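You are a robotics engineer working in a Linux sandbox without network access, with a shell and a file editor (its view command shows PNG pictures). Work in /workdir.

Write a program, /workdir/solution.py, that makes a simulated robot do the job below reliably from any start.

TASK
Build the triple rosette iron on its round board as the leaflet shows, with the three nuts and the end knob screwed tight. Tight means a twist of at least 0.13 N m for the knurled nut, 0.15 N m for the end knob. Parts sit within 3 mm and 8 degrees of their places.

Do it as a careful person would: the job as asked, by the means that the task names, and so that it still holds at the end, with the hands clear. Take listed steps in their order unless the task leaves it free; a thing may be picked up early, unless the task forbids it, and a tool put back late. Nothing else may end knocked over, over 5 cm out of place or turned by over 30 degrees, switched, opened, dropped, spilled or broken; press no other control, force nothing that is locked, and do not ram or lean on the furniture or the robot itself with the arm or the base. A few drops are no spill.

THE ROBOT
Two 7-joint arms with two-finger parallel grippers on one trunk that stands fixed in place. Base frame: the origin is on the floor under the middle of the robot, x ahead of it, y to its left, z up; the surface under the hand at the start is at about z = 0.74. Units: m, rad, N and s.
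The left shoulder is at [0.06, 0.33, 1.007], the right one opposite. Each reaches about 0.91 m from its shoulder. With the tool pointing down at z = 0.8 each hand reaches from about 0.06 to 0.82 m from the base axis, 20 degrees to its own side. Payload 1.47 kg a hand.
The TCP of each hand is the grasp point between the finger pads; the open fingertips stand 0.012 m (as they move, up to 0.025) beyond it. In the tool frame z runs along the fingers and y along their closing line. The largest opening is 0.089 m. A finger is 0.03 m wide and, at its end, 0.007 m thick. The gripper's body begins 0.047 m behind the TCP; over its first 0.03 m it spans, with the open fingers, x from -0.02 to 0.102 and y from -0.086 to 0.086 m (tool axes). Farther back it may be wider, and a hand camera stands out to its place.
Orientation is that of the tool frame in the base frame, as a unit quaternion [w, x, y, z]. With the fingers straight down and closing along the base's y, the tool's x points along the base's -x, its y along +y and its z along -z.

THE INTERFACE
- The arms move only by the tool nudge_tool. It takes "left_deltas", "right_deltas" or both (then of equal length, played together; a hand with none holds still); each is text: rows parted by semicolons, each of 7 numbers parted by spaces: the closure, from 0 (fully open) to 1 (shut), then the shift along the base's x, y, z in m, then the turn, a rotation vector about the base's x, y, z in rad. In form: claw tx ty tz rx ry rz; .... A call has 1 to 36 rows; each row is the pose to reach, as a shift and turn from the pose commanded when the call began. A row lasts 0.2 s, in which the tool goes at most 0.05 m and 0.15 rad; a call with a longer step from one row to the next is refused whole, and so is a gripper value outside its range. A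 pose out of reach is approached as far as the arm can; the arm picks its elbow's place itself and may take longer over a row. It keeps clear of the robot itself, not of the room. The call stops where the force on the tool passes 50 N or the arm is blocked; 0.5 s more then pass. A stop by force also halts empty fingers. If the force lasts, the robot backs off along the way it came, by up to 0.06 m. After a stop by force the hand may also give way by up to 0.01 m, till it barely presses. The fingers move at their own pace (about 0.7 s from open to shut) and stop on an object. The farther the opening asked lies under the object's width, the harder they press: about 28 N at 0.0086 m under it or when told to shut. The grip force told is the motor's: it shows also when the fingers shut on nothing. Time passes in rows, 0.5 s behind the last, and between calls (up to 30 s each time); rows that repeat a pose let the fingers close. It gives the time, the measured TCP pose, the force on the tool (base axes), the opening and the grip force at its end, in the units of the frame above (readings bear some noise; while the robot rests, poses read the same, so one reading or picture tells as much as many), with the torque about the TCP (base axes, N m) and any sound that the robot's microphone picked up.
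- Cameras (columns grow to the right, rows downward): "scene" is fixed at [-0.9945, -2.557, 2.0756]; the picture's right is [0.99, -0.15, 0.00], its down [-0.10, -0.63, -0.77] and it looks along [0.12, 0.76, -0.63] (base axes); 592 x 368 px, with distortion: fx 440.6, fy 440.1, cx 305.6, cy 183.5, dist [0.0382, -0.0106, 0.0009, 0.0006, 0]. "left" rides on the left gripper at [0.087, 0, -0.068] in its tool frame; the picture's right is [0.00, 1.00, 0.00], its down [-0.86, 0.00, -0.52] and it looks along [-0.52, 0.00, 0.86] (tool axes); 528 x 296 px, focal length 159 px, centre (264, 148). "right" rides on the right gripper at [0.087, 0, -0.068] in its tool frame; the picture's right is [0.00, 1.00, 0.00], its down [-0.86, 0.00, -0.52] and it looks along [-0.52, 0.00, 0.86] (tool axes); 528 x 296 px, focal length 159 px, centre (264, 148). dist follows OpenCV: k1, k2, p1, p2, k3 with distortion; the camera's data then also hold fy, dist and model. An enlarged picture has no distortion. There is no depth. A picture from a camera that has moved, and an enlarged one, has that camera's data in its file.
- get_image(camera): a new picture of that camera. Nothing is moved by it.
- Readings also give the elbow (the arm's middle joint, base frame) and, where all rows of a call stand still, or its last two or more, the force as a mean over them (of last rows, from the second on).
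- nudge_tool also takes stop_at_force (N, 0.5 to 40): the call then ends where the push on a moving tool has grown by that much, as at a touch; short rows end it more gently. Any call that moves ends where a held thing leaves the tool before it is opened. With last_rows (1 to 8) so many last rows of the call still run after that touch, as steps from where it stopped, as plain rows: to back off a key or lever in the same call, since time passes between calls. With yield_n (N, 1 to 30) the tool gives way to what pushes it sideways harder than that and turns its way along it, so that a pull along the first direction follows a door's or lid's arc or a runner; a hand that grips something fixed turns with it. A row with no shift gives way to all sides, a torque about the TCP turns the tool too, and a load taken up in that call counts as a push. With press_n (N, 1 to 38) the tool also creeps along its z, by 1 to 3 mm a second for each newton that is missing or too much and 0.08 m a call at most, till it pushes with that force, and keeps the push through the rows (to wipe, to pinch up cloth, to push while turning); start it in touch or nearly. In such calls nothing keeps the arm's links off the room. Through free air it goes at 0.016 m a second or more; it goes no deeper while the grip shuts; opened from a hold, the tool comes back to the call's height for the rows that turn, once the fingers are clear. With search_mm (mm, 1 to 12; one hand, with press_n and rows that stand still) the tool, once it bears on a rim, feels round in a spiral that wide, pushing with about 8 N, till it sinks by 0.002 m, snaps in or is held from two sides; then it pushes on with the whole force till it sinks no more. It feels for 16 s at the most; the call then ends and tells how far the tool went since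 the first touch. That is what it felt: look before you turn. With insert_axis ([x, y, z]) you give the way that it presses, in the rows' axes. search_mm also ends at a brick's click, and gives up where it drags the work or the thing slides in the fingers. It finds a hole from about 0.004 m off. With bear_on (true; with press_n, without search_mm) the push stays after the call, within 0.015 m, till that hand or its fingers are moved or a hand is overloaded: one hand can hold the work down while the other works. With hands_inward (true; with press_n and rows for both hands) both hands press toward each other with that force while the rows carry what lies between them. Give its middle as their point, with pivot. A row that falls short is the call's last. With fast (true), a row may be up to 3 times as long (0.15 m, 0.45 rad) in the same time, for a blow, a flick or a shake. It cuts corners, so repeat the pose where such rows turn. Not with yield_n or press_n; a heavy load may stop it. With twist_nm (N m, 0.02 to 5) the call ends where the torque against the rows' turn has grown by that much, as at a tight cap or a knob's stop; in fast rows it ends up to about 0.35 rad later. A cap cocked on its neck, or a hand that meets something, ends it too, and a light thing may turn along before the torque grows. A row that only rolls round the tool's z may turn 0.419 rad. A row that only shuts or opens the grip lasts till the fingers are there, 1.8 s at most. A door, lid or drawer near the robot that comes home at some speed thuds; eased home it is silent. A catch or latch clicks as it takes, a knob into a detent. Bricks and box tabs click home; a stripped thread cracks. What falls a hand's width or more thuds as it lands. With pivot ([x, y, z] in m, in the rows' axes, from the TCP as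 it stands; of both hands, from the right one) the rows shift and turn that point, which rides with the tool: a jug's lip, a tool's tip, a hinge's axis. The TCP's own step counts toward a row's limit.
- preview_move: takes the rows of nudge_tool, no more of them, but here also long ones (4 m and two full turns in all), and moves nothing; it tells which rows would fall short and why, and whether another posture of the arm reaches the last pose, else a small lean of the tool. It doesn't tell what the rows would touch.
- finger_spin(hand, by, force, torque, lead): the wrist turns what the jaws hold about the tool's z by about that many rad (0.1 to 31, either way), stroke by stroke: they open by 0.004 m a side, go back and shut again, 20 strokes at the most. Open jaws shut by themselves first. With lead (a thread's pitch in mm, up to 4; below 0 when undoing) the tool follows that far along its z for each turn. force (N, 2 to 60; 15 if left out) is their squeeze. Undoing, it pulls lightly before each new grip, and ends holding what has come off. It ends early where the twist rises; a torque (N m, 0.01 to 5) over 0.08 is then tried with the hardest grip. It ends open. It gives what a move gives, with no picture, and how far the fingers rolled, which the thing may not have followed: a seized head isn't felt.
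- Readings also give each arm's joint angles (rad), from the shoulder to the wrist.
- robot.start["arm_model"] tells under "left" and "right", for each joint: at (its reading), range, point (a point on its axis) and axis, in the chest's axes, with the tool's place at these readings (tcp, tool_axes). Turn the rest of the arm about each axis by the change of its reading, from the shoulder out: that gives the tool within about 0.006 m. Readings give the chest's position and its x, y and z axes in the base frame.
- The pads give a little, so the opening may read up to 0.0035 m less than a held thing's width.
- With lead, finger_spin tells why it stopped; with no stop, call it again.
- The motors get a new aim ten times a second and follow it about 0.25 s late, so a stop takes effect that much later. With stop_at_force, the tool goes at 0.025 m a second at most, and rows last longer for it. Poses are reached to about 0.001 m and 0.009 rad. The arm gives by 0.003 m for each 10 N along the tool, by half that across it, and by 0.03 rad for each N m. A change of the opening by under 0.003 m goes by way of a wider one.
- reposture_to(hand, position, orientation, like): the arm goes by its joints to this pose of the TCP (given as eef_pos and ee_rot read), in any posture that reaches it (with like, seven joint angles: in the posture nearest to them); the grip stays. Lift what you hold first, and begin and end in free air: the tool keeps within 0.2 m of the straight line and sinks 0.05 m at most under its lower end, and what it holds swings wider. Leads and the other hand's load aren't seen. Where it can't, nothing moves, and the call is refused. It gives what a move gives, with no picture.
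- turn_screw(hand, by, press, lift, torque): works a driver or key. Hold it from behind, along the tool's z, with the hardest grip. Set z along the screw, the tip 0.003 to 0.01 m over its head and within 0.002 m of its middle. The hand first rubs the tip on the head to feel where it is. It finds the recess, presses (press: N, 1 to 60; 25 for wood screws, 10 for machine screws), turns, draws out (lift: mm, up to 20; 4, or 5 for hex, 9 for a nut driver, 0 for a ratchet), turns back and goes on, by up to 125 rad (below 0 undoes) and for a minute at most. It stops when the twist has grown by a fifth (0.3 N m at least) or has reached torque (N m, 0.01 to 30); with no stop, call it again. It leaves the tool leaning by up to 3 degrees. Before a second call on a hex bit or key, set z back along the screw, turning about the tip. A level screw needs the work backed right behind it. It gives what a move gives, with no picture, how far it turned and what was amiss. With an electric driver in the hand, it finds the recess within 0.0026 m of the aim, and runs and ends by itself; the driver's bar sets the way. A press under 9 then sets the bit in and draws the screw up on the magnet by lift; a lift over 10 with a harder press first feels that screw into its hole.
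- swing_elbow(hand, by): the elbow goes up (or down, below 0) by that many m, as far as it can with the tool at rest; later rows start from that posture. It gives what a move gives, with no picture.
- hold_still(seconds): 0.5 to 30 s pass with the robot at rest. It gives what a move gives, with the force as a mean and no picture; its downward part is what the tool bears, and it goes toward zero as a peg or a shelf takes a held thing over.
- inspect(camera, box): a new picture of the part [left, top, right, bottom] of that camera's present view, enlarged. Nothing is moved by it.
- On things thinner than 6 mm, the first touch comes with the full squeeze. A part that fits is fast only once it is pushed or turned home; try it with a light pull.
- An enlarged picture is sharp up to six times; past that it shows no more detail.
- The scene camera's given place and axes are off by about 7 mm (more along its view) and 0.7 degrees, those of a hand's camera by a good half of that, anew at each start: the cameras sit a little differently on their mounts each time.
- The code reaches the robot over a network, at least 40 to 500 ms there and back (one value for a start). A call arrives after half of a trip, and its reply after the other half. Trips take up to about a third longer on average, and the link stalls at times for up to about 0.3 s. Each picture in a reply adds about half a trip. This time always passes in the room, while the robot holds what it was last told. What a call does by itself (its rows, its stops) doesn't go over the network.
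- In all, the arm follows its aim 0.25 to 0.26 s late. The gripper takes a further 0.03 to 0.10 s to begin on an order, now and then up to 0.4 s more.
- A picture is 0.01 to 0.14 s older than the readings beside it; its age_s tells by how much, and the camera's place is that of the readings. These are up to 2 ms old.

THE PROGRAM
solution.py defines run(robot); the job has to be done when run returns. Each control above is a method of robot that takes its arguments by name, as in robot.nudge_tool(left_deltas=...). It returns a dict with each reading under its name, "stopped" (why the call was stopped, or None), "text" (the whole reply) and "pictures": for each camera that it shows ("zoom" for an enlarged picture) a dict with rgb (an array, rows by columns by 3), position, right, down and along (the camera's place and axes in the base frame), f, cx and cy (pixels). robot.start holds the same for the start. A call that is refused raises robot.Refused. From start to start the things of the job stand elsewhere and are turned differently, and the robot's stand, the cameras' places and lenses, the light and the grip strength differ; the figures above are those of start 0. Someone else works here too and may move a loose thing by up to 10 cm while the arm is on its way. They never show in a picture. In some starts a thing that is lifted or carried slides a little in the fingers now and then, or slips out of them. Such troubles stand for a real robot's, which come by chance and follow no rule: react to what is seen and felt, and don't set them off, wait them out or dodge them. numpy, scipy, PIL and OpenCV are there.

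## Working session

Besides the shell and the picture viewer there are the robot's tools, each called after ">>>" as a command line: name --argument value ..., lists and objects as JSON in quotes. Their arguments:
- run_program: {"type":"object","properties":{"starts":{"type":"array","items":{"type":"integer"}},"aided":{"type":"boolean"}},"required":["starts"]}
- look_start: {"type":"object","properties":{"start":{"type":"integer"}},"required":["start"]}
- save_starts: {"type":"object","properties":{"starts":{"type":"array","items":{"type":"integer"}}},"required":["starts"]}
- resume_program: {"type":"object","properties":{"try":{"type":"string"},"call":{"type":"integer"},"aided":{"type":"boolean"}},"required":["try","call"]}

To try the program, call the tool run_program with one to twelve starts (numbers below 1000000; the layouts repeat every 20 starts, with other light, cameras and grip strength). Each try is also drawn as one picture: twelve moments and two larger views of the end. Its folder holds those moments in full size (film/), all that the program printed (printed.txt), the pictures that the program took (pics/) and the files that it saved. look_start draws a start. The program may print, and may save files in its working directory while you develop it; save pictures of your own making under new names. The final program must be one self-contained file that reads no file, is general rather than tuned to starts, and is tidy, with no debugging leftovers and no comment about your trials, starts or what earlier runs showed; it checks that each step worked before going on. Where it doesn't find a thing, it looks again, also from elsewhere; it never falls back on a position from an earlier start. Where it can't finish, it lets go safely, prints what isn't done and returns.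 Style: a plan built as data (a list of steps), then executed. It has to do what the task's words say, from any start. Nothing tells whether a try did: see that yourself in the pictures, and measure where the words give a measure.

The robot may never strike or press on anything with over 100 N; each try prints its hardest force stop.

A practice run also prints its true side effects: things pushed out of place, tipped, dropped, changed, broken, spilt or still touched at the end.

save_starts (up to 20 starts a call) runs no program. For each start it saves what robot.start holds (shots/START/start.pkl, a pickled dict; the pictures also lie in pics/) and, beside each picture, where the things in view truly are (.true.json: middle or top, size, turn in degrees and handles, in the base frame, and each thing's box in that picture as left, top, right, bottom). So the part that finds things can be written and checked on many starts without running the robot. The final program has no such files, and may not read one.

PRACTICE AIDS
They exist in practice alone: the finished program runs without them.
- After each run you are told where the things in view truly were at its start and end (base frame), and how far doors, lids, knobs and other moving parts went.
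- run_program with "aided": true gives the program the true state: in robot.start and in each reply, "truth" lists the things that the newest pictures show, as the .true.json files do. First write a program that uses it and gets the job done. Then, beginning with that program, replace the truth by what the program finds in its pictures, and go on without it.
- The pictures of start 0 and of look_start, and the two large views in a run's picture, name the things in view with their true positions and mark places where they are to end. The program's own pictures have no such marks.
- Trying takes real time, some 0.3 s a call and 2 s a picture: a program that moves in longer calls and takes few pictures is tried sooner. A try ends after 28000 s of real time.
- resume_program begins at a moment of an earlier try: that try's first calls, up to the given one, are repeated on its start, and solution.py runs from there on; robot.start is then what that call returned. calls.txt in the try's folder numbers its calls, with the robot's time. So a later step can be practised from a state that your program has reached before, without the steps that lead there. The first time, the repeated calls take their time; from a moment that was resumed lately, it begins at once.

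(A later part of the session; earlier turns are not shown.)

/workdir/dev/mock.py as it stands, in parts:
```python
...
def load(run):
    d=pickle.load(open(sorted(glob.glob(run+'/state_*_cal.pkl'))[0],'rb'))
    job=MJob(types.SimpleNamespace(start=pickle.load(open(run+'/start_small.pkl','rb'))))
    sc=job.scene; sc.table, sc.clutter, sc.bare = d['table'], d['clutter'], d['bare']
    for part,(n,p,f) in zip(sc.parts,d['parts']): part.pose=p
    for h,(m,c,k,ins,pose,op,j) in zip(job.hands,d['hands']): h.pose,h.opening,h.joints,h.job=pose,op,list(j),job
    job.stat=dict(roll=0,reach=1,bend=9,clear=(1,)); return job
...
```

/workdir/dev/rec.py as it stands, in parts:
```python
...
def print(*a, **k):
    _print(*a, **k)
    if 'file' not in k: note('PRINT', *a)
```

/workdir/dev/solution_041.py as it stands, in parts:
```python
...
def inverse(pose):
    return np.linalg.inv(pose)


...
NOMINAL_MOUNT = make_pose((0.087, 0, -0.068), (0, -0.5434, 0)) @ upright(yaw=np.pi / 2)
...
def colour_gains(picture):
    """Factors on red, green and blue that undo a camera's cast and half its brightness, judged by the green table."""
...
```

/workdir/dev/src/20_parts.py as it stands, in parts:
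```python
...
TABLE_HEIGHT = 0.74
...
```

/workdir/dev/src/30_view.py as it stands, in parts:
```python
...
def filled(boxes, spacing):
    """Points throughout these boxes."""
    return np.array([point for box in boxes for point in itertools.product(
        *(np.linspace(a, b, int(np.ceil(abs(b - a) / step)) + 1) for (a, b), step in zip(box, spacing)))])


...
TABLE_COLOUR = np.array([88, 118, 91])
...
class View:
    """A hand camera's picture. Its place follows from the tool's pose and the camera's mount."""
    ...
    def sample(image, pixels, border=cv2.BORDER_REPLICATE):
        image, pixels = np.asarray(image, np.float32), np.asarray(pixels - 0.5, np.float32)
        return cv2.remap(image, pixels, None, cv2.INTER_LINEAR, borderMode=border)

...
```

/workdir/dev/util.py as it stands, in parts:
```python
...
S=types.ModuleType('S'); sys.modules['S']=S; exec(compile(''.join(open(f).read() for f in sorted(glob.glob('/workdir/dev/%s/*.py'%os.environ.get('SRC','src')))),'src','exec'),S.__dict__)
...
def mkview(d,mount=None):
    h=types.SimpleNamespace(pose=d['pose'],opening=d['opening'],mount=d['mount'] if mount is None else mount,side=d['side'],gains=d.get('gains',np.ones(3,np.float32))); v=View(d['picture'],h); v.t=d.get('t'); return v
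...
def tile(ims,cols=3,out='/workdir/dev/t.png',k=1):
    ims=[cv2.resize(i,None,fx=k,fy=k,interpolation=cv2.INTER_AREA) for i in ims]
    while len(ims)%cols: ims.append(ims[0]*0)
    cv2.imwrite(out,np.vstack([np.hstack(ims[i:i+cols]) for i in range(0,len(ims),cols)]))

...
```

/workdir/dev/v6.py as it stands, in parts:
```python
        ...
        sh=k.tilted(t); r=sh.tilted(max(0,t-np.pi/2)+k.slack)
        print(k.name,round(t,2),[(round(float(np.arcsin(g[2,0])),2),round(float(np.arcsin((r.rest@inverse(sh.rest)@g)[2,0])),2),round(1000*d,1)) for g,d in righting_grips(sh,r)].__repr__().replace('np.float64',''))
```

>>> run_program --starts '[445,446,447,448,449,450,451,452,453,454,461,464]'

```text
start 445: the program ran to its end; ended at 1304 s after 526 calls; force stops 0; side effects: none; picture: runs/041_start445/film.png
truly, at the start (base frame, m): rosette board middle [0.59, -0.107, 0.754], turned -91.0 degrees; heart batter mould middle [0.337, 0.005, 0.759], turned 6.0 degrees; flower batter mould middle [0.38, 0.12, 0.759], turned -126.0 degrees; clover batter mould middle [0.502, 0.085, 0.759], turned -108.0 degrees; three-armed stem middle [0.508, -0.333, 0.812], turned 95.0 degrees; heat guard middle [0.633, -0.318, 0.747], turned -1.0 degrees; wooden grip middle [0.393, -0.347, 0.78], turned -109.0 degrees; knurled nut middle [0.342, -0.059, 0.747], turned 127.0 degrees; knurled nut middle [0.459, -0.201, 0.747], turned 62.0 degrees; knurled nut middle [0.405, -0.109, 0.747], turned -12.0 degrees; end knob middle [0.399, -0.293, 0.75], turned 26.0 degrees; piston rod middle [0.505, -0.508, 0.798], turned 90.0 degrees; pump spring middle [0.585, -0.51, 0.762], turned 90.0 degrees; pump lid middle [0.485, -0.63, 0.751], turned -90.0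 degrees; pump body middle [0.595, -0.63, 0.806], turned -90.0 degrees; guide bush middle [0.37, -0.69, 0.751], turned 90.0 degrees
truly, at the end (base frame, m): rosette board middle [0.591, -0.107, 0.754], turned -91.0 degrees; heart batter mould middle [0.642, -0.107, 0.78], turned -93.0 degrees; flower batter mould middle [0.566, -0.06, 0.78], turned -150.0 degrees; clover batter mould middle [0.563, -0.153, 0.78], turned -90.0 degrees; three-armed stem middle [0.585, -0.118, 0.857], turned 149.0 degrees; heat guard middle [0.592, -0.107, 0.834], turned -2.0 degrees; wooden grip middle [0.591, -0.108, 0.881], turned -80.0 degrees; knurled nut middle [0.566, -0.06, 0.796], turned 155.0 degrees; knurled nut middle [0.645, -0.107, 0.796], turned -168.0 degrees; knurled nut middle [0.563, -0.153, 0.796], turned -13.0 degrees; end knob middle [0.591, -0.107, 0.931], turned 89.0 degrees; docker frame middle [0.55, 0.574, 0.842], turned -90.0 degrees; wheel spacer middle [0.425, 0.47, 0.745], turned 134.0 degrees; wheel spacer middle [0.425, 0.53, 0.745], turned 123.0 degrees; wheel spacer middle [0.425, 0.59, 0.745], turned 112.0 degrees; piston rod middle [0.505, -0.508, 0.798], turned 90.0 degrees
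done: find the parts
done: calibrate the hand cameras on the board
done: set the heart mould in its outline
done: set the flower mould in its outline
done: set the clover mould in its outline
done: set the stem over the three studs
done: screw a nut tight on the heart mould's stud
done: screw a nut tight on the flower mould's stud
done: screw a nut tight on the clover mould's stud
done: tighten the heart mould's nut again if it was disturbed
done: tighten the flower mould's nut again if it was disturbed
done: tighten the clover mould's nut again if it was disturbed
done: slide the heat guard down the rod
done: slide the wooden grip down the rod
done: screw the end knob tight on the rod

start 446: the program ran to its end; ended at 899 s after 612 calls; force stops 0; side effects: none; picture: runs/041_start446/film.png
truly, at the start (base frame, m): rosette board middle [0.605, 0.037, 0.754], turned -90.0 degrees; heart batter mould middle [0.751, 0.305, 0.759], turned -97.0 degrees; flower batter mould middle [0.502, 0.199, 0.759], turned 2.0 degrees; clover batter mould middle [0.623, 0.213, 0.759], turned -78.0 degrees; three-armed stem middle [0.676, -0.26, 0.812], turned 7.0 degrees; heat guard middle [0.539, -0.145, 0.747], turned 38.0 degrees; wooden grip middle [0.464, -0.133, 0.78], turned 19.0 degrees; knurled nut middle [0.418, 0.111, 0.747], turned -82.0 degrees; knurled nut middle [0.442, 0.0, 0.747], turned 68.0 degrees; knurled nut middle [0.387, -0.05, 0.747], turned 51.0 degrees; end knob middle [0.507, -0.265, 0.75], turned -68.0 degrees; piston rod middle [0.555, -0.408, 0.798], turned 90.0 degrees; pump spring middle [0.635, -0.41, 0.762], turned 90.0 degrees; pump body middle [0.645, -0.53, 0.806], turned -90.0 degrees; pump lid middle [0.535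, -0.53, 0.751], turned -90.0 degrees; guide bush middle [0.42, -0.59, 0.751], turned 90.0 degrees
truly, at the end (base frame, m): rosette board middle [0.605, 0.037, 0.754], turned -90.0 degrees; heart batter mould middle [0.751, 0.305, 0.759], turned -97.0 degrees; flower batter mould middle [0.502, 0.199, 0.759], turned 2.0 degrees; clover batter mould middle [0.623, 0.213, 0.759], turned -78.0 degrees; three-armed stem middle [0.676, -0.26, 0.812], turned 7.0 degrees; heat guard middle [0.539, -0.145, 0.747], turned 38.0 degrees; wooden grip middle [0.464, -0.133, 0.78], turned 19.0 degrees; knurled nut middle [0.418, 0.111, 0.747], turned -82.0 degrees; knurled nut middle [0.442, 0.0, 0.747], turned 68.0 degrees; knurled nut middle [0.387, -0.05, 0.747], turned 51.0 degrees; end knob middle [0.507, -0.265, 0.75], turned -68.0 degrees; guide bush middle [0.42, -0.59, 0.751], turned 90.0 degrees; wheel spacer middle [0.475, 0.57, 0.745], turned 134.0 degrees; wheel spacer middle [0.475, 0.63, 0.745], turned 123.0 degrees; thumb nut middle [0.53, 0.505, 0.75], turned 90.0 degrees; piston rod middle [0.555, -0.408, 0.798], turned 90.0 degrees
find the parts: not found: stem, end knob
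find the parts: not found: stem, end knob
find the parts: not found: stem, end knob
find the parts: not found: stem, end knob
find the parts: not found: stem, end knob
find the parts: not found: stem, end knob
find the parts: not found: stem, end knob
find the parts: not found: stem, end knob
find the parts: not found: stem, end knob
find the parts: not found: stem, end knob
find the parts: not found: stem, end knob
find the parts: not found: stem, end knob
stopping, as it went wrong too often; not done: find the parts; calibrate the hand cameras on the board; set the heart mould in its outline; set the flower mould in its outline; set the clover mould in its outline; set the stem over the three studs; screw a nut tight on the heart mould's stud; screw a nut tight on the flower mould's stud; screw a nut tight on the clover mould's stud; tighten the heart mould's nut again if it was disturbed; tighten the flower mould's nut again if it was disturbed; tighten the clover mould's nut again if it was disturbed; slide the heat guard down the rod; slide the wooden grip down the rod; screw the end knob tight on the rod

start 447: the program ran to its end; ended at 1566 s after 544 calls; force stops 0; side effects: none; picture: runs/041_start447/film.png
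truly, at the start (base frame, m): rosette board middle [0.454, -0.071, 0.754], turned 69.0 degrees; heart batter mould middle [0.625, 0.168, 0.759], turned -108.0 degrees; flower batter mould middle [0.513, 0.128, 0.759], turned 65.0 degrees; clover batter mould middle [0.332, 0.18, 0.759], turned -159.0 degrees; three-armed stem middle [0.477, -0.343, 0.812], turned 125.0 degrees; heat guard middle [0.311, -0.25, 0.747], turned -148.0 degrees; wooden grip middle [0.318, -0.415, 0.78], turned 170.0 degrees; knurled nut middle [0.295, -0.081, 0.747], turned 74.0 degrees; end knob middle [0.322, -0.332, 0.75], turned 104.0 degrees; piston rod middle [0.405, -0.508, 0.798], turned 90.0 degrees; pump spring middle [0.485, -0.51, 0.762], turned 90.0 degrees; pump body middle [0.495, -0.63, 0.806], turned -90.0 degrees; pump lid middle [0.385, -0.63, 0.751], turned -90.0 degrees; rosette iron leaflet middle [0.749, -0.143, 0.873], turned -87.0 degrees; guide bush middle [0.27, -0.69, 0.751], turned 90.0 degrees
truly, at the end (base frame, m): rosette board middle [0.454, -0.071, 0.754], turned 68.0 degrees; heart batter mould middle [0.407, -0.053, 0.78], turned 69.0 degrees; flower batter mould middle [0.462, -0.125, 0.78], turned 69.0 degrees; clover batter mould middle [0.497, -0.039, 0.78], turned 160.0 degrees; three-armed stem middle [0.456, -0.083, 0.857], turned -172.0 degrees; heat guard middle [0.454, -0.072, 0.834], turned 85.0 degrees; wooden grip middle [0.455, -0.072, 0.881], turned -171.0 degrees; knurled nut middle [0.404, -0.052, 0.796], turned -11.0 degrees; knurled nut middle [0.462, -0.125, 0.796], turned 93.0 degrees; end knob middle [0.454, -0.071, 0.931], turned 131.0 degrees; piston rod middle [0.405, -0.508, 0.798], turned 90.0 degrees; wheel spacer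 middle [0.325, 0.47, 0.745], turned 134.0 degrees; thumb nut middle [0.38, 0.405, 0.75], turned 90.0 degrees; pump spring middle [0.485, -0.51, 0.762], turned 90.0 degrees; pump lid middle [0.385, -0.63, 0.751], turned -90.0 degrees; end bush middle [0.45, 0.405, 0.745], turned 101.0 degrees
done: find the parts
done: calibrate the hand cameras on the board
done: set the heart mould in its outline
done: set the flower mould in its outline
done: set the clover mould in its outline
done: set the stem over the three studs
done: screw a nut tight on the heart mould's stud
done: screw a nut tight on the flower mould's stud
done: screw a nut tight on the clover mould's stud
done: tighten the heart mould's nut again if it was disturbed
done: tighten the flower mould's nut again if it was disturbed
done: tighten the clover mould's nut again if it was disturbed
done: slide the heat guard down the rod
done: slide the wooden grip down the rod
done: screw the end knob tight on the rod

start 448: the program ran to its end; ended at 1332 s after 544 calls; force stops 0; side effects: none; picture: runs/041_start448/film.png
truly, at the start (base frame, m): rosette board middle [0.603, -0.104, 0.754], turned -87.0 degrees; heart batter mould middle [0.444, 0.133, 0.759], turned 132.0 degrees; flower batter mould middle [0.588, 0.205, 0.759], turned 18.0 degrees; clover batter mould middle [0.717, 0.068, 0.759], turned 111.0 degrees; three-armed stem middle [0.678, -0.29, 0.812], turned -90.0 degrees; heat guard middle [0.389, -0.122, 0.747], turned 150.0 degrees; wooden grip middle [0.494, -0.307, 0.78], turned -118.0 degrees; knurled nut middle [0.654, 0.152, 0.747], turned -135.0 degrees; knurled nut middle [0.486, 0.046, 0.747], turned -65.0 degrees; knurled nut middle [0.443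, -0.336, 0.747], turned 31.0 degrees; end knob middle [0.456, -0.386, 0.75], turned -108.0 degrees; piston rod middle [0.555, -0.508, 0.798], turned 90.0 degrees; pump spring middle [0.635, -0.51, 0.762], turned 90.0 degrees; thumb nut middle [0.53, 0.405, 0.75], turned 90.0 degrees; end bush middle [0.6, 0.405, 0.745], turned 101.0 degrees; pump lid middle [0.535, -0.63, 0.751], turned -90.0 degrees
truly, at the end (base frame, m): rosette board middle [0.602, -0.104, 0.754], turned -88.0 degrees; heart batter mould middle [0.653, -0.101, 0.78], turned -86.0 degrees; flower batter mould middle [0.573, -0.059, 0.78], turned -25.0 degrees; clover batter mould middle [0.578, -0.152, 0.78], turned 96.0 degrees; three-armed stem middle [0.615, -0.103, 0.857], turned -86.0 degrees; heat guard middle [0.603, -0.104, 0.834], turned -119.0 degrees; wooden grip middle [0.603, -0.104, 0.881], turned -74.0 degrees; knurled nut middle [0.573, -0.059, 0.796], turned -146.0 degrees; knurled nut middle [0.656, -0.1, 0.796], turned 44.0 degrees; knurled nut middle [0.578, -0.152, 0.796], turned -2.0 degrees; end knob middle [0.603, -0.104, 0.931], turned -31.0 degrees; wheel spacer middle [0.475, 0.47, 0.745], turned 134.0 degrees; wheel spacer middle [0.475, 0.53, 0.745], turned 123.0 degrees; docker frame middle [0.6, 0.574, 0.842], turned -90.0 degrees; wheel spacer middle [0.475, 0.59, 0.745], turned 112.0 degrees; piston rod middle [0.555, -0.508, 0.798], turned 90.0 degrees
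done: find the parts
done: calibrate the hand cameras on the board
done: set the heart mould in its outline
done: set the flower mould in its outline
done: set the clover mould in its outline
done: set the stem over the three studs
done: screw a nut tight on the heart mould's stud
done: screw a nut tight on the flower mould's stud
done: screw a nut tight on the clover mould's stud
done: tighten the heart mould's nut again if it was disturbed
done: tighten the flower mould's nut again if it was disturbed
done: tighten the clover mould's nut again if it was disturbed
done: slide the heat guard down the rod
done: slide the wooden grip down the rod
done: screw the end knob tight on the rod

start 449: the program ran to its end; ended at 1511 s after 562 calls; force stops 0; side effects: none; picture: runs/041_start449/film.png
truly, at the start (base frame, m): rosette board middle [0.59, 0.024, 0.754], turned -102.0 degrees; heart batter mould middle [0.599, 0.211, 0.759], turned 64.0 degrees; flower batter mould middle [0.777, 0.282, 0.759], turned -148.0 degrees; clover batter mould middle [0.498, 0.225, 0.759], turned 147.0 degrees; three-armed stem middle [0.412, -0.171, 0.812], turned -89.0 degrees; heat guard middle [0.54, -0.304, 0.747], turned -109.0 degrees; wooden grip middle [0.634, -0.213, 0.78], turned 147.0 degrees; knurled nut middle [0.687, 0.252, 0.747], turned -148.0 degrees; knurled nut middle [0.421, 0.081, 0.747], turned 88.0 degrees; knurled nut middle [0.54, -0.223, 0.747], turned -42.0 degrees; end knob middle [0.594, -0.128, 0.75], turned -109.0 degrees; piston rod middle [0.555, -0.408, 0.798], turned 90.0 degrees; pump spring middle [0.635, -0.41, 0.762], turned 90.0 degrees; pump lid middle [0.535, -0.53, 0.751], turned -90.0 degrees
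truly, at the end (base frame, m): rosette board middle [0.591, 0.024, 0.754], turned -102.0 degrees; heart batter mould middle [0.642, 0.014, 0.78], turned -99.0 degrees; flower batter mould middle [0.576, 0.076, 0.78], turned -161.0 degrees; clover batter mould middle [0.556, -0.015, 0.78], turned 167.0 degrees; three-armed stem middle [0.604, 0.022, 0.857], turned -102.0 degrees; heat guard middle [0.592, 0.024, 0.834], turned -99.0 degrees; wooden grip middle [0.592, 0.024, 0.881], turned 166.0 degrees; knurled nut middle [0.576, 0.076, 0.796], turned 166.0 degrees; knurled nut middle [0.645, 0.013, 0.796], turned -44.0 degrees; knurled nut middle [0.556, -0.015, 0.796], turned -75.0 degrees; end knob middle [0.592, 0.024, 0.931], turned -105.0 degrees; guide bush middle [0.42, -0.59, 0.751], turned 90.0 degrees; wheel spacer middle [0.475, 0.57, 0.745], turned 134.0 degrees; thumb nut middle [0.53, 0.505, 0.75], turned 90.0 degrees; wheel spacer middle [0.475, 0.63, 0.745], turned 123.0 degrees; piston rod middle [0.555, -0.408, 0.798], turned 90.0 degrees
done: find the parts
done: calibrate the hand cameras on the board
set the heart mould in its outline: the heart mould is not where it was
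done: set the heart mould in its outline
done: set the flower mould in its outline
done: set the clover mould in its outline
set the stem over the three studs: the stem is not where it was
done: set the stem over the three studs
done: screw a nut tight on the heart mould's stud
done: screw a nut tight on the flower mould's stud
done: screw a nut tight on the clover mould's stud
done: tighten the heart mould's nut again if it was disturbed
done: tighten the flower mould's nut again if it was disturbed
done: tighten the clover mould's nut again if it was disturbed
done: slide the heat guard down the rod
done: slide the wooden grip down the rod
done: screw the end knob tight on the rod

start 450: the program ran to its end; ended at 1332 s after 532 calls; force stops 0; side effects: none; picture: runs/041_start450/film.png
truly, at the start (base frame, m): rosette board middle [0.602, -0.035, 0.754], turned -69.0 degrees; heart batter mould middle [0.424, 0.155, 0.759], turned 170.0 degrees; flower batter mould middle [0.602, 0.235, 0.759], turned -160.0 degrees; clover batter mould middle [0.845, 0.182, 0.759], turned 35.0 degrees; three-armed stem middle [0.66, -0.256, 0.812], turned -85.0 degrees; heat guard middle [0.478, -0.235, 0.747], turned 42.0 degrees; wooden grip middle [0.526, -0.312, 0.78], turned 153.0 degrees; knurled nut middle [0.587, 0.139, 0.747], turned 160.0 degrees; knurled nut middle [0.401, -0.003, 0.747], turned 71.0 degrees; knurled nut middle [0.41, -0.232, 0.747], turned 91.0 degrees; end knob middle [0.427, -0.102, 0.75], turned -22.0 degrees; piston rod middle [0.555, -0.458, 0.798], turned 90.0 degrees
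truly, at the end (base frame, m): rosette board middle [0.602, -0.035, 0.754], turned -70.0 degrees; heart batter mould middle [0.65, -0.018, 0.78], turned -70.0 degrees; flower batter mould middle [0.562, -0.002, 0.78], turned 171.0 degrees; clover batter mould middle [0.594, -0.088, 0.78], turned -68.0 degrees; three-armed stem middle [0.614, -0.031, 0.857], turned -69.0 degrees; heat guard middle [0.603, -0.035, 0.834], turned 3.0 degrees; wooden grip middle [0.603, -0.035, 0.881], turned -172.0 degrees; knurled nut middle [0.562, -0.002, 0.796], turned 163.0 degrees; knurled nut middle [0.653, -0.017, 0.796], turned -17.0 degrees; knurled nut middle [0.594, -0.088, 0.796], turned 123.0 degrees; end knob middle [0.603, -0.035, 0.931], turned 15.0 degrees; wheel spacer middle [0.475, 0.52, 0.745], turned 134.0 degrees; guide bush middle [0.42, -0.64, 0.751], turned 90.0 degrees; wheel spacer middle [0.475, 0.58, 0.745], turned 123.0 degrees; docker frame middle [0.6, 0.624, 0.842], turned -90.0 degrees; thumb nut middle [0.53, 0.455, 0.75], turned 90.0 degrees
done: find the parts
done: calibrate the hand cameras on the board
set the heart mould in its outline: the heart mould is not where it was
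done: set the heart mould in its outline
done: set the flower mould in its outline
done: set the clover mould in its outline
done: set the stem over the three studs
done: screw a nut tight on the heart mould's stud
done: screw a nut tight on the flower mould's stud
done: screw a nut tight on the clover mould's stud
done: tighten the heart mould's nut again if it was disturbed
done: tighten the flower mould's nut again if it was disturbed
done: tighten the clover mould's nut again if it was disturbed
done: slide the heat guard down the rod
done: slide the wooden grip down the rod
done: screw the end knob tight on the rod

start 451: the program ran to its end; ended at 1301 s after 538 calls; force stops 0; side effects: none; picture: runs/041_start451/film.png
truly, at the start (base frame, m): rosette board middle [0.496, -0.022, 0.754], turned -80.0 degrees; heart batter mould middle [0.289, 0.092, 0.759], turned -167.0 degrees; flower batter mould middle [0.676, 0.273, 0.759], turned -76.0 degrees; clover batter mould middle [0.389, 0.21, 0.759], turned -99.0 degrees; three-armed stem middle [0.502, -0.237, 0.812], turned -92.0 degrees; heat guard middle [0.382, -0.288, 0.747], turned 157.0 degrees; wooden grip middle [0.361, -0.186, 0.78], turned -164.0 degrees; knurled nut middle [0.571, 0.241, 0.747], turned -27.0 degrees; knurled nut middle [0.331, -0.118, 0.747], turned 55.0 degrees; knurled nut middle [0.347, -0.359, 0.747], turned -30.0 degrees; end knob middle [0.559, -0.41, 0.75], turned -154.0 degrees; piston rod middle [0.455, -0.458, 0.798], turned 90.0 degrees; pump spring middle [0.535, -0.46, 0.762], turned 90.0 degrees
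truly, at the end (base frame, m): rosette board middle [0.496, -0.022, 0.754], turned -80.0 degrees; heart batter mould middle [0.548, -0.014, 0.78], turned -81.0 degrees; flower batter mould middle [0.464, 0.02, 0.78], turned -79.0 degrees; clover batter mould middle [0.479, -0.072, 0.78], turned -77.0 degrees; three-armed stem middle [0.509, -0.02, 0.857], turned -80.0 degrees; heat guard middle [0.498, -0.021, 0.834], turned 176.0 degrees; wooden grip middle [0.498, -0.022, 0.881], turned -149.0 degrees; knurled nut middle [0.551, -0.013, 0.796], turned -153.0 degrees; knurled nut middle [0.479, -0.072, 0.796], turned 14.0 degrees; knurled nut middle [0.464, 0.02, 0.796], turned -58.0 degrees; end knob middle [0.498, -0.022, 0.931], turned 174.0 degrees; docker frame middle [0.5, 0.624, 0.842], turned -90.0 degrees; wheel spacer middle [0.375, 0.52, 0.745], turned 134.0 degrees; piston rod middle [0.455, -0.458, 0.798], turned 90.0 degrees; wheel spacer middle [0.375, 0.58, 0.745], turned 123.0 degrees; thumb nut middle [0.43, 0.455, 0.75], turned 90.0 degrees
done: find the parts
done: calibrate the hand cameras on the board
done: set the heart mould in its outline
done: set the flower mould in its outline
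done: set the clover mould in its outline
done: set the stem over the three studs
done: screw a nut tight on the heart mould's stud
done: screw a nut tight on the flower mould's stud
done: screw a nut tight on the clover mould's stud
done: tighten the heart mould's nut again if it was disturbed
done: tighten the flower mould's nut again if it was disturbed
done: tighten the clover mould's nut again if it was disturbed
done: slide the heat guard down the rod
done: slide the wooden grip down the rod
done: screw the end knob tight on the rod

start 452: the program ran to its end; ended at 1436 s after 554 calls; force stops 0; side effects: none; picture: runs/041_start452/film.png
truly, at the start (base frame, m): rosette board middle [0.511, 0.069, 0.754], turned -89.0 degrees; heart batter mould middle [0.5, 0.236, 0.759], turned 53.0 degrees; flower batter mould middle [0.381, 0.301, 0.759], turned 14.0 degrees; clover batter mould middle [0.554, 0.349, 0.759], turned -54.0 degrees; three-armed stem middle [0.584, -0.166, 0.812], turned -61.0 degrees; heat guard middle [0.354, -0.206, 0.747], turned 55.0 degrees; wooden grip middle [0.478, -0.186, 0.78], turned 171.0 degrees; knurled nut middle [0.38, 0.192, 0.747], turned -175.0 degrees; knurled nut middle [0.314, 0.042, 0.747], turned 71.0 degrees; knurled nut middle [0.349, -0.143, 0.747], turned -75.0 degrees; end knob middle [0.422, -0.296, 0.75], turned -173.0 degrees; piston rod middle [0.455, -0.358, 0.798], turned 90.0 degrees; pump spring middle [0.535, -0.36, 0.762], turned 90.0 degrees; pump body middle [0.545, -0.48, 0.806], turned -90.0 degrees; pump lid middle [0.435, -0.48, 0.751], turned -90.0 degrees; rosette iron leaflet middle [0.799, 0.179, 0.873], turned -94.0 degrees
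truly, at the end (base frame, m): rosette board middle [0.511, 0.071, 0.754], turned -90.0 degrees; heart batter mould middle [0.564, 0.072, 0.78], turned -89.0 degrees; flower batter mould middle [0.486, 0.117, 0.78], turned -30.0 degrees; clover batter mould middle [0.486, 0.025, 0.78], turned -89.0 degrees; three-armed stem middle [0.525, 0.071, 0.857], turned -89.0 degrees; heat guard middle [0.513, 0.071, 0.834], turned 160.0 degrees; wooden grip middle [0.513, 0.071, 0.881], turned -144.0 degrees; knurled nut middle [0.486, 0.117, 0.796], turned -176.0 degrees; knurled nut middle [0.567, 0.072, 0.796], turned 160.0 degrees; knurled nut middle [0.486, 0.025, 0.796], turned -122.0 degrees; end knob middle [0.513, 0.071, 0.931], turned 116.0 degrees; guide bush middle [0.32, -0.54, 0.751], turned 90.0 degrees; pump lid middle [0.435, -0.48, 0.751], turned -90.0 degrees; thumb nut middle [0.43, 0.555, 0.75], turned 90.0 degrees; wheel spacer middle [0.375, 0.62, 0.745], turned 134.0 degrees; piston rod middle [0.455, -0.358, 0.798], turned 90.0 degrees
done: find the parts
done: calibrate the hand cameras on the board
done: set the heart mould in its outline
done: set the flower mould in its outline
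done: set the clover mould in its outline
done: set the stem over the three studs
done: screw a nut tight on the heart mould's stud
done: screw a nut tight on the flower mould's stud
done: screw a nut tight on the clover mould's stud
done: tighten the heart mould's nut again if it was disturbed
done: tighten the flower mould's nut again if it was disturbed
done: tighten the clover mould's nut again if it was disturbed
done: slide the heat guard down the rod
done: slide the wooden grip down the rod
done: screw the end knob tight on the rod

start 453: the program ran to its end; ended at 1740 s after 625 calls; force stops 0; side effects: none; picture: runs/041_start453/film.png
truly, at the start (base frame, m): rosette board middle [0.511, -0.065, 0.754], turned -73.0 degrees; heart batter mould middle [0.446, 0.151, 0.759], turned -82.0 degrees; flower batter mould middle [0.569, 0.122, 0.759], turned -36.0 degrees; clover batter mould middle [0.309, 0.08, 0.759], turned 138.0 degrees; three-armed stem middle [0.569, -0.285, 0.812], turned -70.0 degrees; heat guard middle [0.31, -0.014, 0.747], turned -154.0 degrees; wooden grip middle [0.426, -0.301, 0.78], turned -13.0 degrees; knurled nut middle [0.374, 0.22, 0.747], turned 59.0 degrees; knurled nut middle [0.349, -0.128, 0.747], turned 76.0 degrees; knurled nut middle [0.421, -0.392, 0.747], turned -67.0 degrees; end knob middle [0.37, -0.266, 0.75], turned -110.0 degrees; piston rod middle [0.455, -0.508, 0.798], turned 90.0 degrees; pump spring middle [0.535, -0.51, 0.762], turned 90.0 degrees; pump body middle [0.545, -0.63, 0.806], turned -90.0 degrees; pump lid middle [0.435, -0.63, 0.751], turned -90.0 degrees
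truly, at the end (base frame, m): rosette board middle [0.56, -0.127, 0.754], turned -75.0 degrees; heart batter mould middle [0.61, -0.114, 0.78], turned -76.0 degrees; flower batter mould middle [0.523, -0.09, 0.78], turned -74.0 degrees; clover batter mould middle [0.548, -0.18, 0.78], turned 108.0 degrees; three-armed stem middle [0.572, -0.125, 0.857], turned -74.0 degrees; heat guard middle [0.561, -0.128, 0.834], turned -157.0 degrees; wooden grip middle [0.561, -0.128, 0.881], turned -14.0 degrees; knurled nut middle [0.523, -0.09, 0.796], turned -4.0 degrees; knurled nut middle [0.613, -0.113, 0.796], turned -159.0 degrees; knurled nut middle [0.548, -0.18, 0.796], turned 9.0 degrees; end knob middle [0.56, -0.128, 0.931], turned -67.0 degrees; docker frame middle [0.5, 0.574, 0.842], turned -90.0 degrees; wheel spacer middle [0.375, 0.47, 0.745], turned 134.0 degrees; wheel spacer middle [0.375, 0.53, 0.745], turned 123.0 degrees; piston rod middle [0.455, -0.508, 0.798], turned 90.0 degrees; wheel spacer middle [0.375, 0.59, 0.745], turned 112.0 degrees
done: find the parts
calibrate the hand cameras on the board: the board is not where it was
done: calibrate the hand cameras on the board
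done: set the heart mould in its outline
done: set the flower mould in its outline
done: set the clover mould in its outline
done: set the stem over the three studs
done: screw a nut tight on the heart mould's stud
done: screw a nut tight on the flower mould's stud
done: screw a nut tight on the clover mould's stud
done: tighten the heart mould's nut again if it was disturbed
done: tighten the flower mould's nut again if it was disturbed
done: tighten the clover mould's nut again if it was disturbed
slide the heat guard down the rod: the heat guard is not where it was
done: slide the heat guard down the rod
done: slide the wooden grip down the rod
done: screw the end knob tight on the rod

start 454: the program ran to its end; ended at 1326 s after 517 calls; force stops 0; side effects: none; picture: runs/041_start454/film.png
truly, at the start (base frame, m): rosette board middle [0.523, -0.025, 0.754], turned -74.0 degrees; heart batter mould middle [0.34, 0.196, 0.759], turned 127.0 degrees; flower batter mould middle [0.553, 0.172, 0.759], turned -172.0 degrees; clover batter mould middle [0.465, 0.197, 0.759], turned 37.0 degrees; three-armed stem middle [0.614, -0.263, 0.812], turned -59.0 degrees; heat guard middle [0.399, -0.195, 0.747], turned -100.0 degrees; wooden grip middle [0.488, -0.191, 0.78], turned -65.0 degrees; knurled nut middle [0.308, -0.024, 0.747], turned -162.0 degrees; knurled nut middle [0.348, 0.049, 0.747], turned -116.0 degrees; knurled nut middle [0.405, -0.295, 0.747], turned 77.0 degrees; end knob middle [0.327, -0.354, 0.75], turned -56.0 degrees; piston rod middle [0.455, -0.458, 0.798], turned 90.0 degrees; pump spring middle [0.535, -0.46, 0.762], turned 90.0 degrees; rosette iron leaflet middle [0.765, 0.086, 0.873], turned -92.0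 degrees; pump body middle [0.545, -0.58, 0.806], turned -90.0 degrees; pump lid middle [0.435, -0.58, 0.751], turned -90.0 degrees
truly, at the end (base frame, m): rosette board middle [0.522, -0.025, 0.754], turned -75.0 degrees; heart batter mould middle [0.572, -0.011, 0.78], turned -73.0 degrees; flower batter mould middle [0.485, 0.013, 0.78], turned 165.0 degrees; clover batter mould middle [0.509, -0.076, 0.78], turned 15.0 degrees; three-armed stem middle [0.534, -0.021, 0.857], turned -74.0 degrees; heat guard middle [0.523, -0.024, 0.834], turned -55.0 degrees; wooden grip middle [0.524, -0.024, 0.881], turned -51.0 degrees; knurled nut middle [0.575, -0.01, 0.796], turned 119.0 degrees; knurled nut middle [0.485, 0.013, 0.796], turned -91.0 degrees; knurled nut middle [0.509, -0.076, 0.796], turned 115.0 degrees; end knob middle [0.523, -0.024, 0.931], turned 59.0 degrees; docker frame middle [0.5, 0.624, 0.842], turned -90.0 degrees; wheel spacer middle [0.375, 0.52, 0.745], turned 134.0 degrees; piston rod middle [0.455, -0.458, 0.798], turned 90.0 degrees; wheel spacer middle [0.375, 0.58, 0.745], turned 123.0 degrees; thumb nut middle [0.43, 0.455, 0.75], turned 90.0 degrees
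done: find the parts
done: calibrate the hand cameras on the board
done: set the heart mould in its outline
done: set the flower mould in its outline
done: set the clover mould in its outline
done: set the stem over the three studs
done: screw a nut tight on the heart mould's stud
done: screw a nut tight on the flower mould's stud
done: screw a nut tight on the clover mould's stud
done: tighten the heart mould's nut again if it was disturbed
done: tighten the flower mould's nut again if it was disturbed
done: tighten the clover mould's nut again if it was disturbed
done: slide the heat guard down the rod
done: slide the wooden grip down the rod
done: screw the end knob tight on the rod

start 461: the program ran to its end; ended at 1765 s after 667 calls; force stops 0; side effects: none; picture: runs/041_start461/film.png
truly, at the start (base frame, m): rosette board middle [0.615, -0.171, 0.754], turned 37.0 degrees; heart batter mould middle [0.707, 0.019, 0.759], turned -91.0 degrees; flower batter mould middle [0.479, 0.071, 0.759], turned 172.0 degrees; clover batter mould middle [0.685, 0.15, 0.759], turned 71.0 degrees; three-armed stem middle [0.754, -0.45, 0.812], turned 100.0 degrees; heat guard middle [0.513, -0.392, 0.747], turned -178.0 degrees; wooden grip middle [0.442, -0.34, 0.78], turned 100.0 degrees; knurled nut middle [0.566, 0.131, 0.747], turned -21.0 degrees; knurled nut middle [0.44, -0.138, 0.747], turned 62.0 degrees; knurled nut middle [0.654, -0.436, 0.747], turned 84.0 degrees; end knob middle [0.606, -0.401, 0.75], turned 10.0 degrees; piston rod middle [0.605, -0.558, 0.798], turned 90.0 degrees; pump spring middle [0.685, -0.56, 0.762], turned 90.0 degrees; pump lid middle [0.585, -0.68, 0.751], turned -90.0 degrees; guide bush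 middle [0.47, -0.74, 0.751], turned 90.0 degrees; pump body middle [0.695, -0.68, 0.806], turned -90.0 degrees
truly, at the end (base frame, m): rosette board middle [0.615, -0.17, 0.754], turned 36.0 degrees; heart batter mould middle [0.586, -0.13, 0.78], turned 37.0 degrees; flower batter mould middle [0.594, -0.219, 0.78], turned 96.0 degrees; clover batter mould middle [0.67, -0.164, 0.78], turned 36.0 degrees; three-armed stem middle [0.611, -0.181, 0.857], turned 156.0 degrees; heat guard middle [0.616, -0.17, 0.834], turned 158.0 degrees; wooden grip middle [0.616, -0.17, 0.881], turned 126.0 degrees; knurled nut middle [0.584, -0.127, 0.796], turned -29.0 degrees; knurled nut middle [0.594, -0.219, 0.796], turned 66.0 degrees; knurled nut middle [0.67, -0.164, 0.796], turned 73.0 degrees; end knob middle [0.616, -0.17, 0.931], turned 69.0 degrees; wheel spacer middle [0.525, 0.48, 0.745], turned 123.0 degrees; wheel spacer middle [0.525, 0.42, 0.745], turned 134.0 degrees; wheel spacer middle [0.525, 0.54, 0.745], turned 112.0 degrees
done: find the parts
done: calibrate the hand cameras on the board
done: set the heart mould in its outline
set the flower mould in its outline: the flower mould is not where it was
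done: set the flower mould in its outline
done: set the clover mould in its outline
done: set the stem over the three studs
screw a nut tight on the heart mould's stud: the nut is not where it was
done: screw a nut tight on the heart mould's stud
done: screw a nut tight on the flower mould's stud
done: screw a nut tight on the clover mould's stud
done: tighten the heart mould's nut again if it was disturbed
done: tighten the flower mould's nut again if it was disturbed
done: tighten the clover mould's nut again if it was disturbed
done: slide the heat guard down the rod
done: slide the wooden grip down the rod
done: screw the end knob tight on the rod

start 464: the program ran to its end; ended at 1339 s after 514 calls; force stops 0; side effects: none; picture: runs/041_start464/film.png
truly, at the start (base frame, m): rosette board middle [0.545, 0.104, 0.754], turned -97.0 degrees; heart batter mould middle [0.7, 0.344, 0.759], turned -38.0 degrees; flower batter mould middle [0.435, 0.32, 0.759], turned 28.0 degrees; clover batter mould middle [0.56, 0.307, 0.759], turned 104.0 degrees; three-armed stem middle [0.623, -0.091, 0.812], turned 24.0 degrees; heat guard middle [0.414, -0.35, 0.747], turned -25.0 degrees; wooden grip middle [0.392, -0.038, 0.78], turned -107.0 degrees; knurled nut middle [0.336, 0.054, 0.747], turned -107.0 degrees; knurled nut middle [0.363, 0.132, 0.747], turned 119.0 degrees; knurled nut middle [0.452, -0.065, 0.747], turned 51.0 degrees; end knob middle [0.481, -0.29, 0.75], turned -166.0 degrees; piston rod middle [0.505, -0.358, 0.798], turned 90.0 degrees; pump spring middle [0.585, -0.36, 0.762], turned 90.0 degrees; thumb nut middle [0.48, 0.555, 0.75], turned 90.0 degrees; end bush middle [0.55, 0.555, 0.745], turned 101.0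 degrees; pump lid middle [0.485, -0.48, 0.751], turned -90.0 degrees
truly, at the end (base frame, m): rosette board middle [0.545, 0.105, 0.754], turned -97.0 degrees; heart batter mould middle [0.597, 0.098, 0.78], turned -93.0 degrees; flower batter mould middle [0.524, 0.153, 0.78], turned 24.0 degrees; clover batter mould middle [0.514, 0.061, 0.78], turned 84.0 degrees; three-armed stem middle [0.54, 0.114, 0.857], turned 24.0 degrees; heat guard middle [0.546, 0.103, 0.834], turned 103.0 degrees; wooden grip middle [0.546, 0.103, 0.881], turned -108.0 degrees; knurled nut middle [0.514, 0.061, 0.796], turned -147.0 degrees; knurled nut middle [0.524, 0.153, 0.796], turned 105.0 degrees; knurled nut middle [0.6, 0.098, 0.796], turned -59.0 degrees; end knob middle [0.545, 0.103, 0.931], turned -172.0 degrees; guide bush middle [0.37, -0.54, 0.751], turned 90.0 degrees; pump lid middle [0.485, -0.48, 0.751], turned -90.0 degrees; wheel spacer middle [0.425, 0.62, 0.745], turned 134.0 degrees; thumb nut middle [0.48, 0.555, 0.75], turned 90.0 degrees; piston rod middle [0.505, -0.358, 0.798], turned 90.0 degrees
done: find the parts
done: calibrate the hand cameras on the board
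done: set the heart mould in its outline
done: set the flower mould in its outline
done: set the clover mould in its outline
done: set the stem over the three studs
done: screw a nut tight on the heart mould's stud
done: screw a nut tight on the flower mould's stud
done: screw a nut tight on the clover mould's stud
done: tighten the heart mould's nut again if it was disturbed
done: tighten the flower mould's nut again if it was disturbed
done: tighten the clover mould's nut again if it was disturbed
done: slide the heat guard down the rod
done: slide the wooden grip down the rod
done: screw the end knob tight on the rod
```

```bash
cd /workdir/dev; cp -r src src_bak14; ls ../runs/041_start446/pics | head -8; cat > z7.py <<'E'
from util import *
S.note=lambda *a: None
def pic(f):
    p=json.load(open(f[:-3]+'json')); p={k:(np.array(v) if isinstance(v,list) else v) for k,v in p.items()}; p['rgb']=cv2.imread(f)[...,::-1].copy(); return p
def zooms(d): return sorted(glob.glob(f'{d}/pics/*_zoom.png'),key=lambda f:int(f.split('/')[-1].split('_')[0]))
def gains_of(d): return {s:colour_gains(pic(f'{d}/pics/000_{s}.png')) for s in('left','right')}
def survey_views(d,n=14,G=None):
    G=G or gains_of(d); V=[]
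    for i,f in enumerate(zooms(d)[:n]):
        p=pic(f); cam=np.eye(4); cam[:3,:3]=np.transpose([p[a] for a in('right','down','along')]); cam[:3,3]=p['position']
        side='left' if i%14<6 else 'right'
        V.append(mkview(dict(pose=cam@inverse(NOMINAL_MOUNT),opening=0.0889,mount=NOMINAL_MOUNT,side=side,gains=G[side],picture=p)))
    return V
if __name__=='__main__':
    d='../runs/041_start446'; G=gains_of(d); print(G)
    V=survey_views(d)
    ims=[cv2.imread(f'{d}/pics/000_{s}.png') for s in('left','right')]+[V[1].rgb[...,::-1]]
    for i in (8,9):
        v=V[i]; ims+=[v.rgb[...,::-1],v.channels[...,2::-1].clip(0,255).astype(np.uint8),(np.dstack([v.dark,v.bare,v.warm])*255).astype(np.uint8)]
    tile(ims,3)
E
python z7.py; sed -n '/^def from_above/,$p' src/35_track.py
```

```text
000_left.json
000_left.png
000_right.json
000_right.png
000_scene.json
000_scene.png
011_zoom.json
011_zoom.png
{'left': array([0.949, 0.921, 0.873], dtype=float32), 'right': array([ 0.741,  0.976, 12.084], dtype=float32)}
def from_above(view, image, height, pitch):
    """The picture as it lies on a level plane: the values, which of them are seen, and the grid's corner."""
    corners = np.array([view.point_at(PICTURE_SIZE * share, height)[:2]
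                        for share in itertools.product((0, 1), repeat=2)])
    low, high = (np.clip(bound, view.camera[:2, 3] - 0.5, view.camera[:2, 3] + 0.5)
                 for bound in (corners.min(0), corners.max(0)))
    x, y = np.meshgrid(*(np.arange(a - 0.04, b + 0.04, pitch) for a, b in zip(low, high)))
    pixels = view.project(np.dstack([x, y, np.full_like(x, height)]))
    return view.sample(image, pixels), view.shows(pixels), low - 0.04


def by_pattern(view, shape, table):
    """Likely poses of a part whose edges lie in one plane: it stands free, and its edges match at some yaw."""
    height, look, ridge = shape.rows[0, 2], shape.rows[0, 6:-1], shape.rows[0, -1]
    pitch = MM if ridge else 2 * MM
    tone = np.log(np.maximum(view.channels @ np.abs(look), 0) + 30) * look.sum()
    level, seen, corner = from_above(view, np.dstack([tone, view.bare]), table + height, pitch)
    tone, bare = level[..., 0], seen & (level[..., 1] > 0.5)
    if ridge:
        layers = [np.tanh(8 * (cv2.GaussianBlur(tone, (0, 0), 0.8) - cv2.GaussianBlur(tone, (0, 0), 2.5)))]
    else:
        slopes = np.gradient(cv2.GaussianBlur(tone, (0, 0), 1))[::-1]
        layers = [slope / (np.hypot(*slopes) + 0.04) for slope in slopes]

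    def around(image, cells, points):
        columns, lines = np.rint(points[:, :2] / pitch).astype(int).T
        return image.ravel().take(cells[:, None] + lines * seen.shape[1] + columns, mode="clip")

    cells = np.flatnonzero(seen & (ndimage.distance_transform_edt(~bare) * pitch > shape.core))
    ring = (shape.radius + 0.009) * direction(np.arange(24) * TURN / 24)
    cells = cells[around(bare, cells, ring).sum(1) > 0.52 * np.maximum(around(seen, cells, ring).sum(1), 12)]
    layers = [(layer * seen).astype(np.float32) for layer in layers]
    yaws = np.arange(0, shape.period, 2.4 * pitch / shape.radius)
    scores = np.zeros((len(cells), len(yaws)))
    for column, yaw in enumerate(yaws):
        rows = edges_at(shape.rows, upright(yaw=yaw))
        for layer, weights in zip(layers, [np.ones(len(rows))] if ridge else [-rows[:, 4], rows[:, 3]]):
            scores[:, column] += around(layer, cells, rows) @ weights.astype(np.float32) / len(rows)
    places, poses = corner + pitch * np.column_stack(np.divmod(cells, seen.shape[1])[::-1]), []
    while len(poses) < 3 and scores.max(initial=0) > 0.3:
        cell, column = np.unravel_index(scores.argmax(), scores.shape)
        poses.append(upright(*places[cell], table, yaws[column]))
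        scores[np.linalg.norm(places - places[cell], axis=1) < shape.radius] = 0
    return poses


def by_colour(view, shape, table):
    """Likely poses of a round part: patches of its colour and about its size."""
    red, _, blue, *_ = view.channels.transpose(2, 0, 1)
    hues = HUES.get(shape.material)
    mask = view.warm if hues else view.dark
    labels, _ = ndimage.label(ndimage.binary_fill_holes(mask & (view.unhidden > 0)))
    poses = []
    for label in np.flatnonzero(np.bincount(labels.ravel())[1:] > 25) + 1:
        patch = labels == label
        if hues and not (hues[0] < np.median(view.hue[patch & mask]) < hues[1]
                         and np.percentile((red - blue)[patch], 75) > 45):
            continue
        middle = view.point_at(np.argwhere(patch).mean(0)[::-1] + 0.5, table + shape.hull[:, 2].mean())
        pose = upright(*middle[:2], table)
        outline = cv2.convexHull(view.project(apply(pose, shape.points)).astype(np.float32))
        if 0.5 < patch.sum() / cv2.contourArea(outline) < 1.45:
            poses.append(pose)
    return poses


def bare_share(view, shape, pose):
    """How much of a ring around the part is bare table."""
    ring = rings((shape.radius + 0.009, 0))
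    pixels = view.project(apply(pose, ring))[None]
    bare = view.sample(view.bare, pixels)[view.shows(pixels)]
    return bare.sum() / max(len(bare), len(ring) / 2)


def sightings(view, shape, table, vacant):
    """Parts of this shape that stand at vacant places of the table, as (quality, pose)."""
    found = []
    for guess in (by_pattern if shape.hull is None else by_colour)(view, shape, table):
        if not vacant(shape, guess) or bare_share(view, shape, guess) < 0.35:
            continue
        try:
            pose, quality = track([view], shape, guess, ON_TABLE * (1, 1, 0, 0, 0, 0.03 / shape.radius))
        except Trouble:
            continue
        shown = view.shows(view.project(apply(pose, shape.edges(view, pose)[None, :, :3]))).mean()
        if shown > 0.6 and quality > 0.4:
            found.append((quality * shown, pose))
    return sorted(found, key=lambda item: -item[0])
```

View /workdir/dev/t.png

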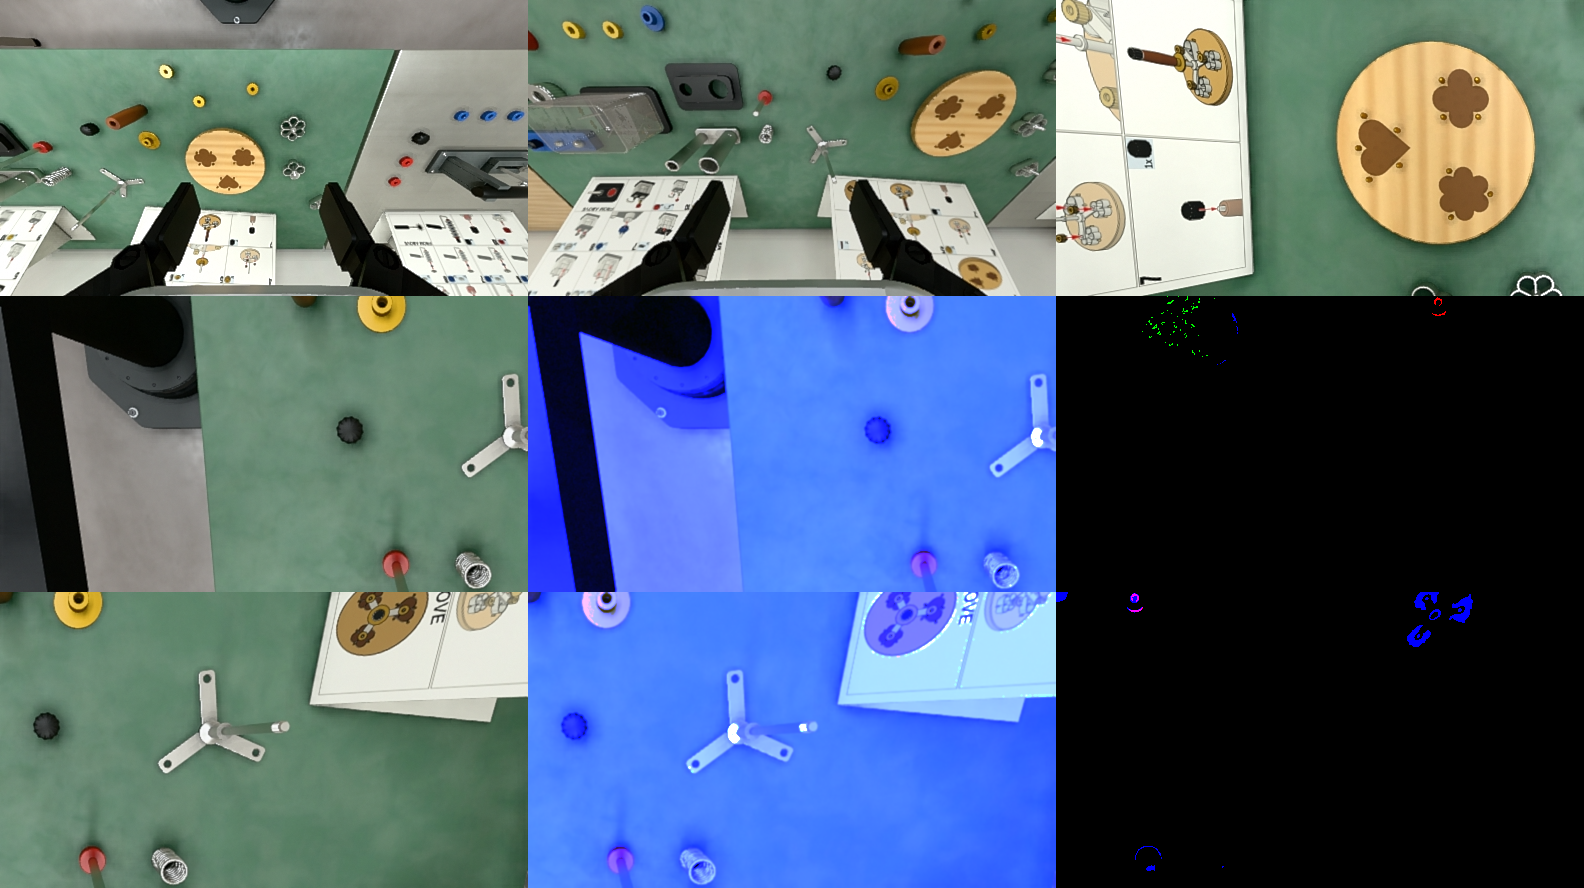

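```bash
cd /workdir/dev; cat > z8.py <<'E'
from z7 import *
import time
def parts(picture):
    plane = filled([((0.36, 0.72), (-0.4, 0.3), (TABLE_HEIGHT, TABLE_HEIGHT))], [0.005] * 3)
    local = (plane - picture["position"]) @ np.transpose([picture[axis] for axis in ("right", "down", "along")])
    pixels = (picture["cx"], picture["cy"]) + picture["f"] * local[:, :2] / local[:, 2:]
    tones = np.log(View.sample(cv2.blur(np.asarray(picture["rgb"]), (3, 3)), pixels[None])[0] + 1)
    tints = tones - tones.mean(1, keepdims=True)
    n = KDTree(tints).query_ball_point(tints[::20], 0.08, return_length=True)/len(tints)
    g = tints[::20, 1] - np.percentile(tints[:, 1], 5)
    return tones,tints,n,g
D={}
for d in sorted(glob.glob('../runs/*_start*'))+glob.glob('../shots/*'):
    if os.path.exists(d+'/pics/000_left.json') and os.path.exists(d+'/pics/000_right.json'): D.setdefault(d.split('start')[-1].split('/')[-1],d)
if __name__=='__main__':
    R=[];N=[]
    for k,d in D.items():
        for s in('left','right'):
            tones,tints,n,g=parts(pic(f'{d}/pics/000_{s}.png'))
            i=(n*g**3).argmax(); j=(n*g**3*(n>0.3*n.max())).argmax(); m=n.argmax()
            R.append((n[i],n[j],n[m],*tints[::20][i],*tints[::20][j],*tints[::20][m])); N.append(k+s[0])
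    R=np.array(R); print(len(R)); T=np.log(TABLE_COLOUR); T-=T.mean(); print(T)
    print('share old',np.percentile(R[:,0],[0,1,5,50]),'new',np.percentile(R[:,1],[0,1,5,50]),'mode',np.percentile(R[:,2],[0,1,5,50]), 'new/mode',np.percentile(R[:,1]/R[:,2],[0,1,5,50]))
    for name,c in(('old',3),('new',6),('mode',9)):
        e=np.linalg.norm(R[:,c:c+3]-T,axis=1); o=np.argsort(-e)[:7]; print(name,[(N[i],round(e[i],2)) for i in o])
    for name,c in (('old',3),('mode',9)):
        e=np.linalg.norm(R[:,6:9]-R[:,c:c+3],axis=1); o=np.argsort(-e)[:7]; print('new vs',name,[(N[i],round(e[i],2)) for i in o])
E
time python z8.py | sed 's/np.float64//g'
```

```text
214
[-0.109  0.184 -0.075]
share old [0.004 0.409 0.471 0.565] new [0.39  0.417 0.472 0.565] mode [0.524 0.567 0.595 0.719] new/mode [0.591 0.636 0.667 0.816]
old [('446r', (2.21)), ('431r', (0.36)), ('407r', (0.2)), ('420l', (0.18)), ('425r', (0.17)), ('405l', (0.15)), ('1000r', (0.15))]
new [('431r', (0.36)), ('407r', (0.2)), ('420l', (0.18)), ('425r', (0.17)), ('405l', (0.15)), ('1000r', (0.15)), ('440r', (0.14))]
mode [('431r', (0.33)), ('420l', (0.21)), ('425r', (0.19)), ('405l', (0.19)), ('440l', (0.18)), ('1000r', (0.16)), ('333l', (0.16))]
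new vs old [('446r', (2.24)), ('328l', (0.0)), ('329l', (0.0)), ('328r', (0.0)), ('330l', (0.0)), ('330r', (0.0)), ('331l', (0.0))]
new vs mode [('435r', (0.09)), ('17r', (0.09)), ('8r', (0.08)), ('333r', (0.08)), ('1016r', (0.08)), ('442r', (0.08)), ('3r', (0.08))]
real	0m7.478s
user	0m7.350s
sys	0m0.122s
```

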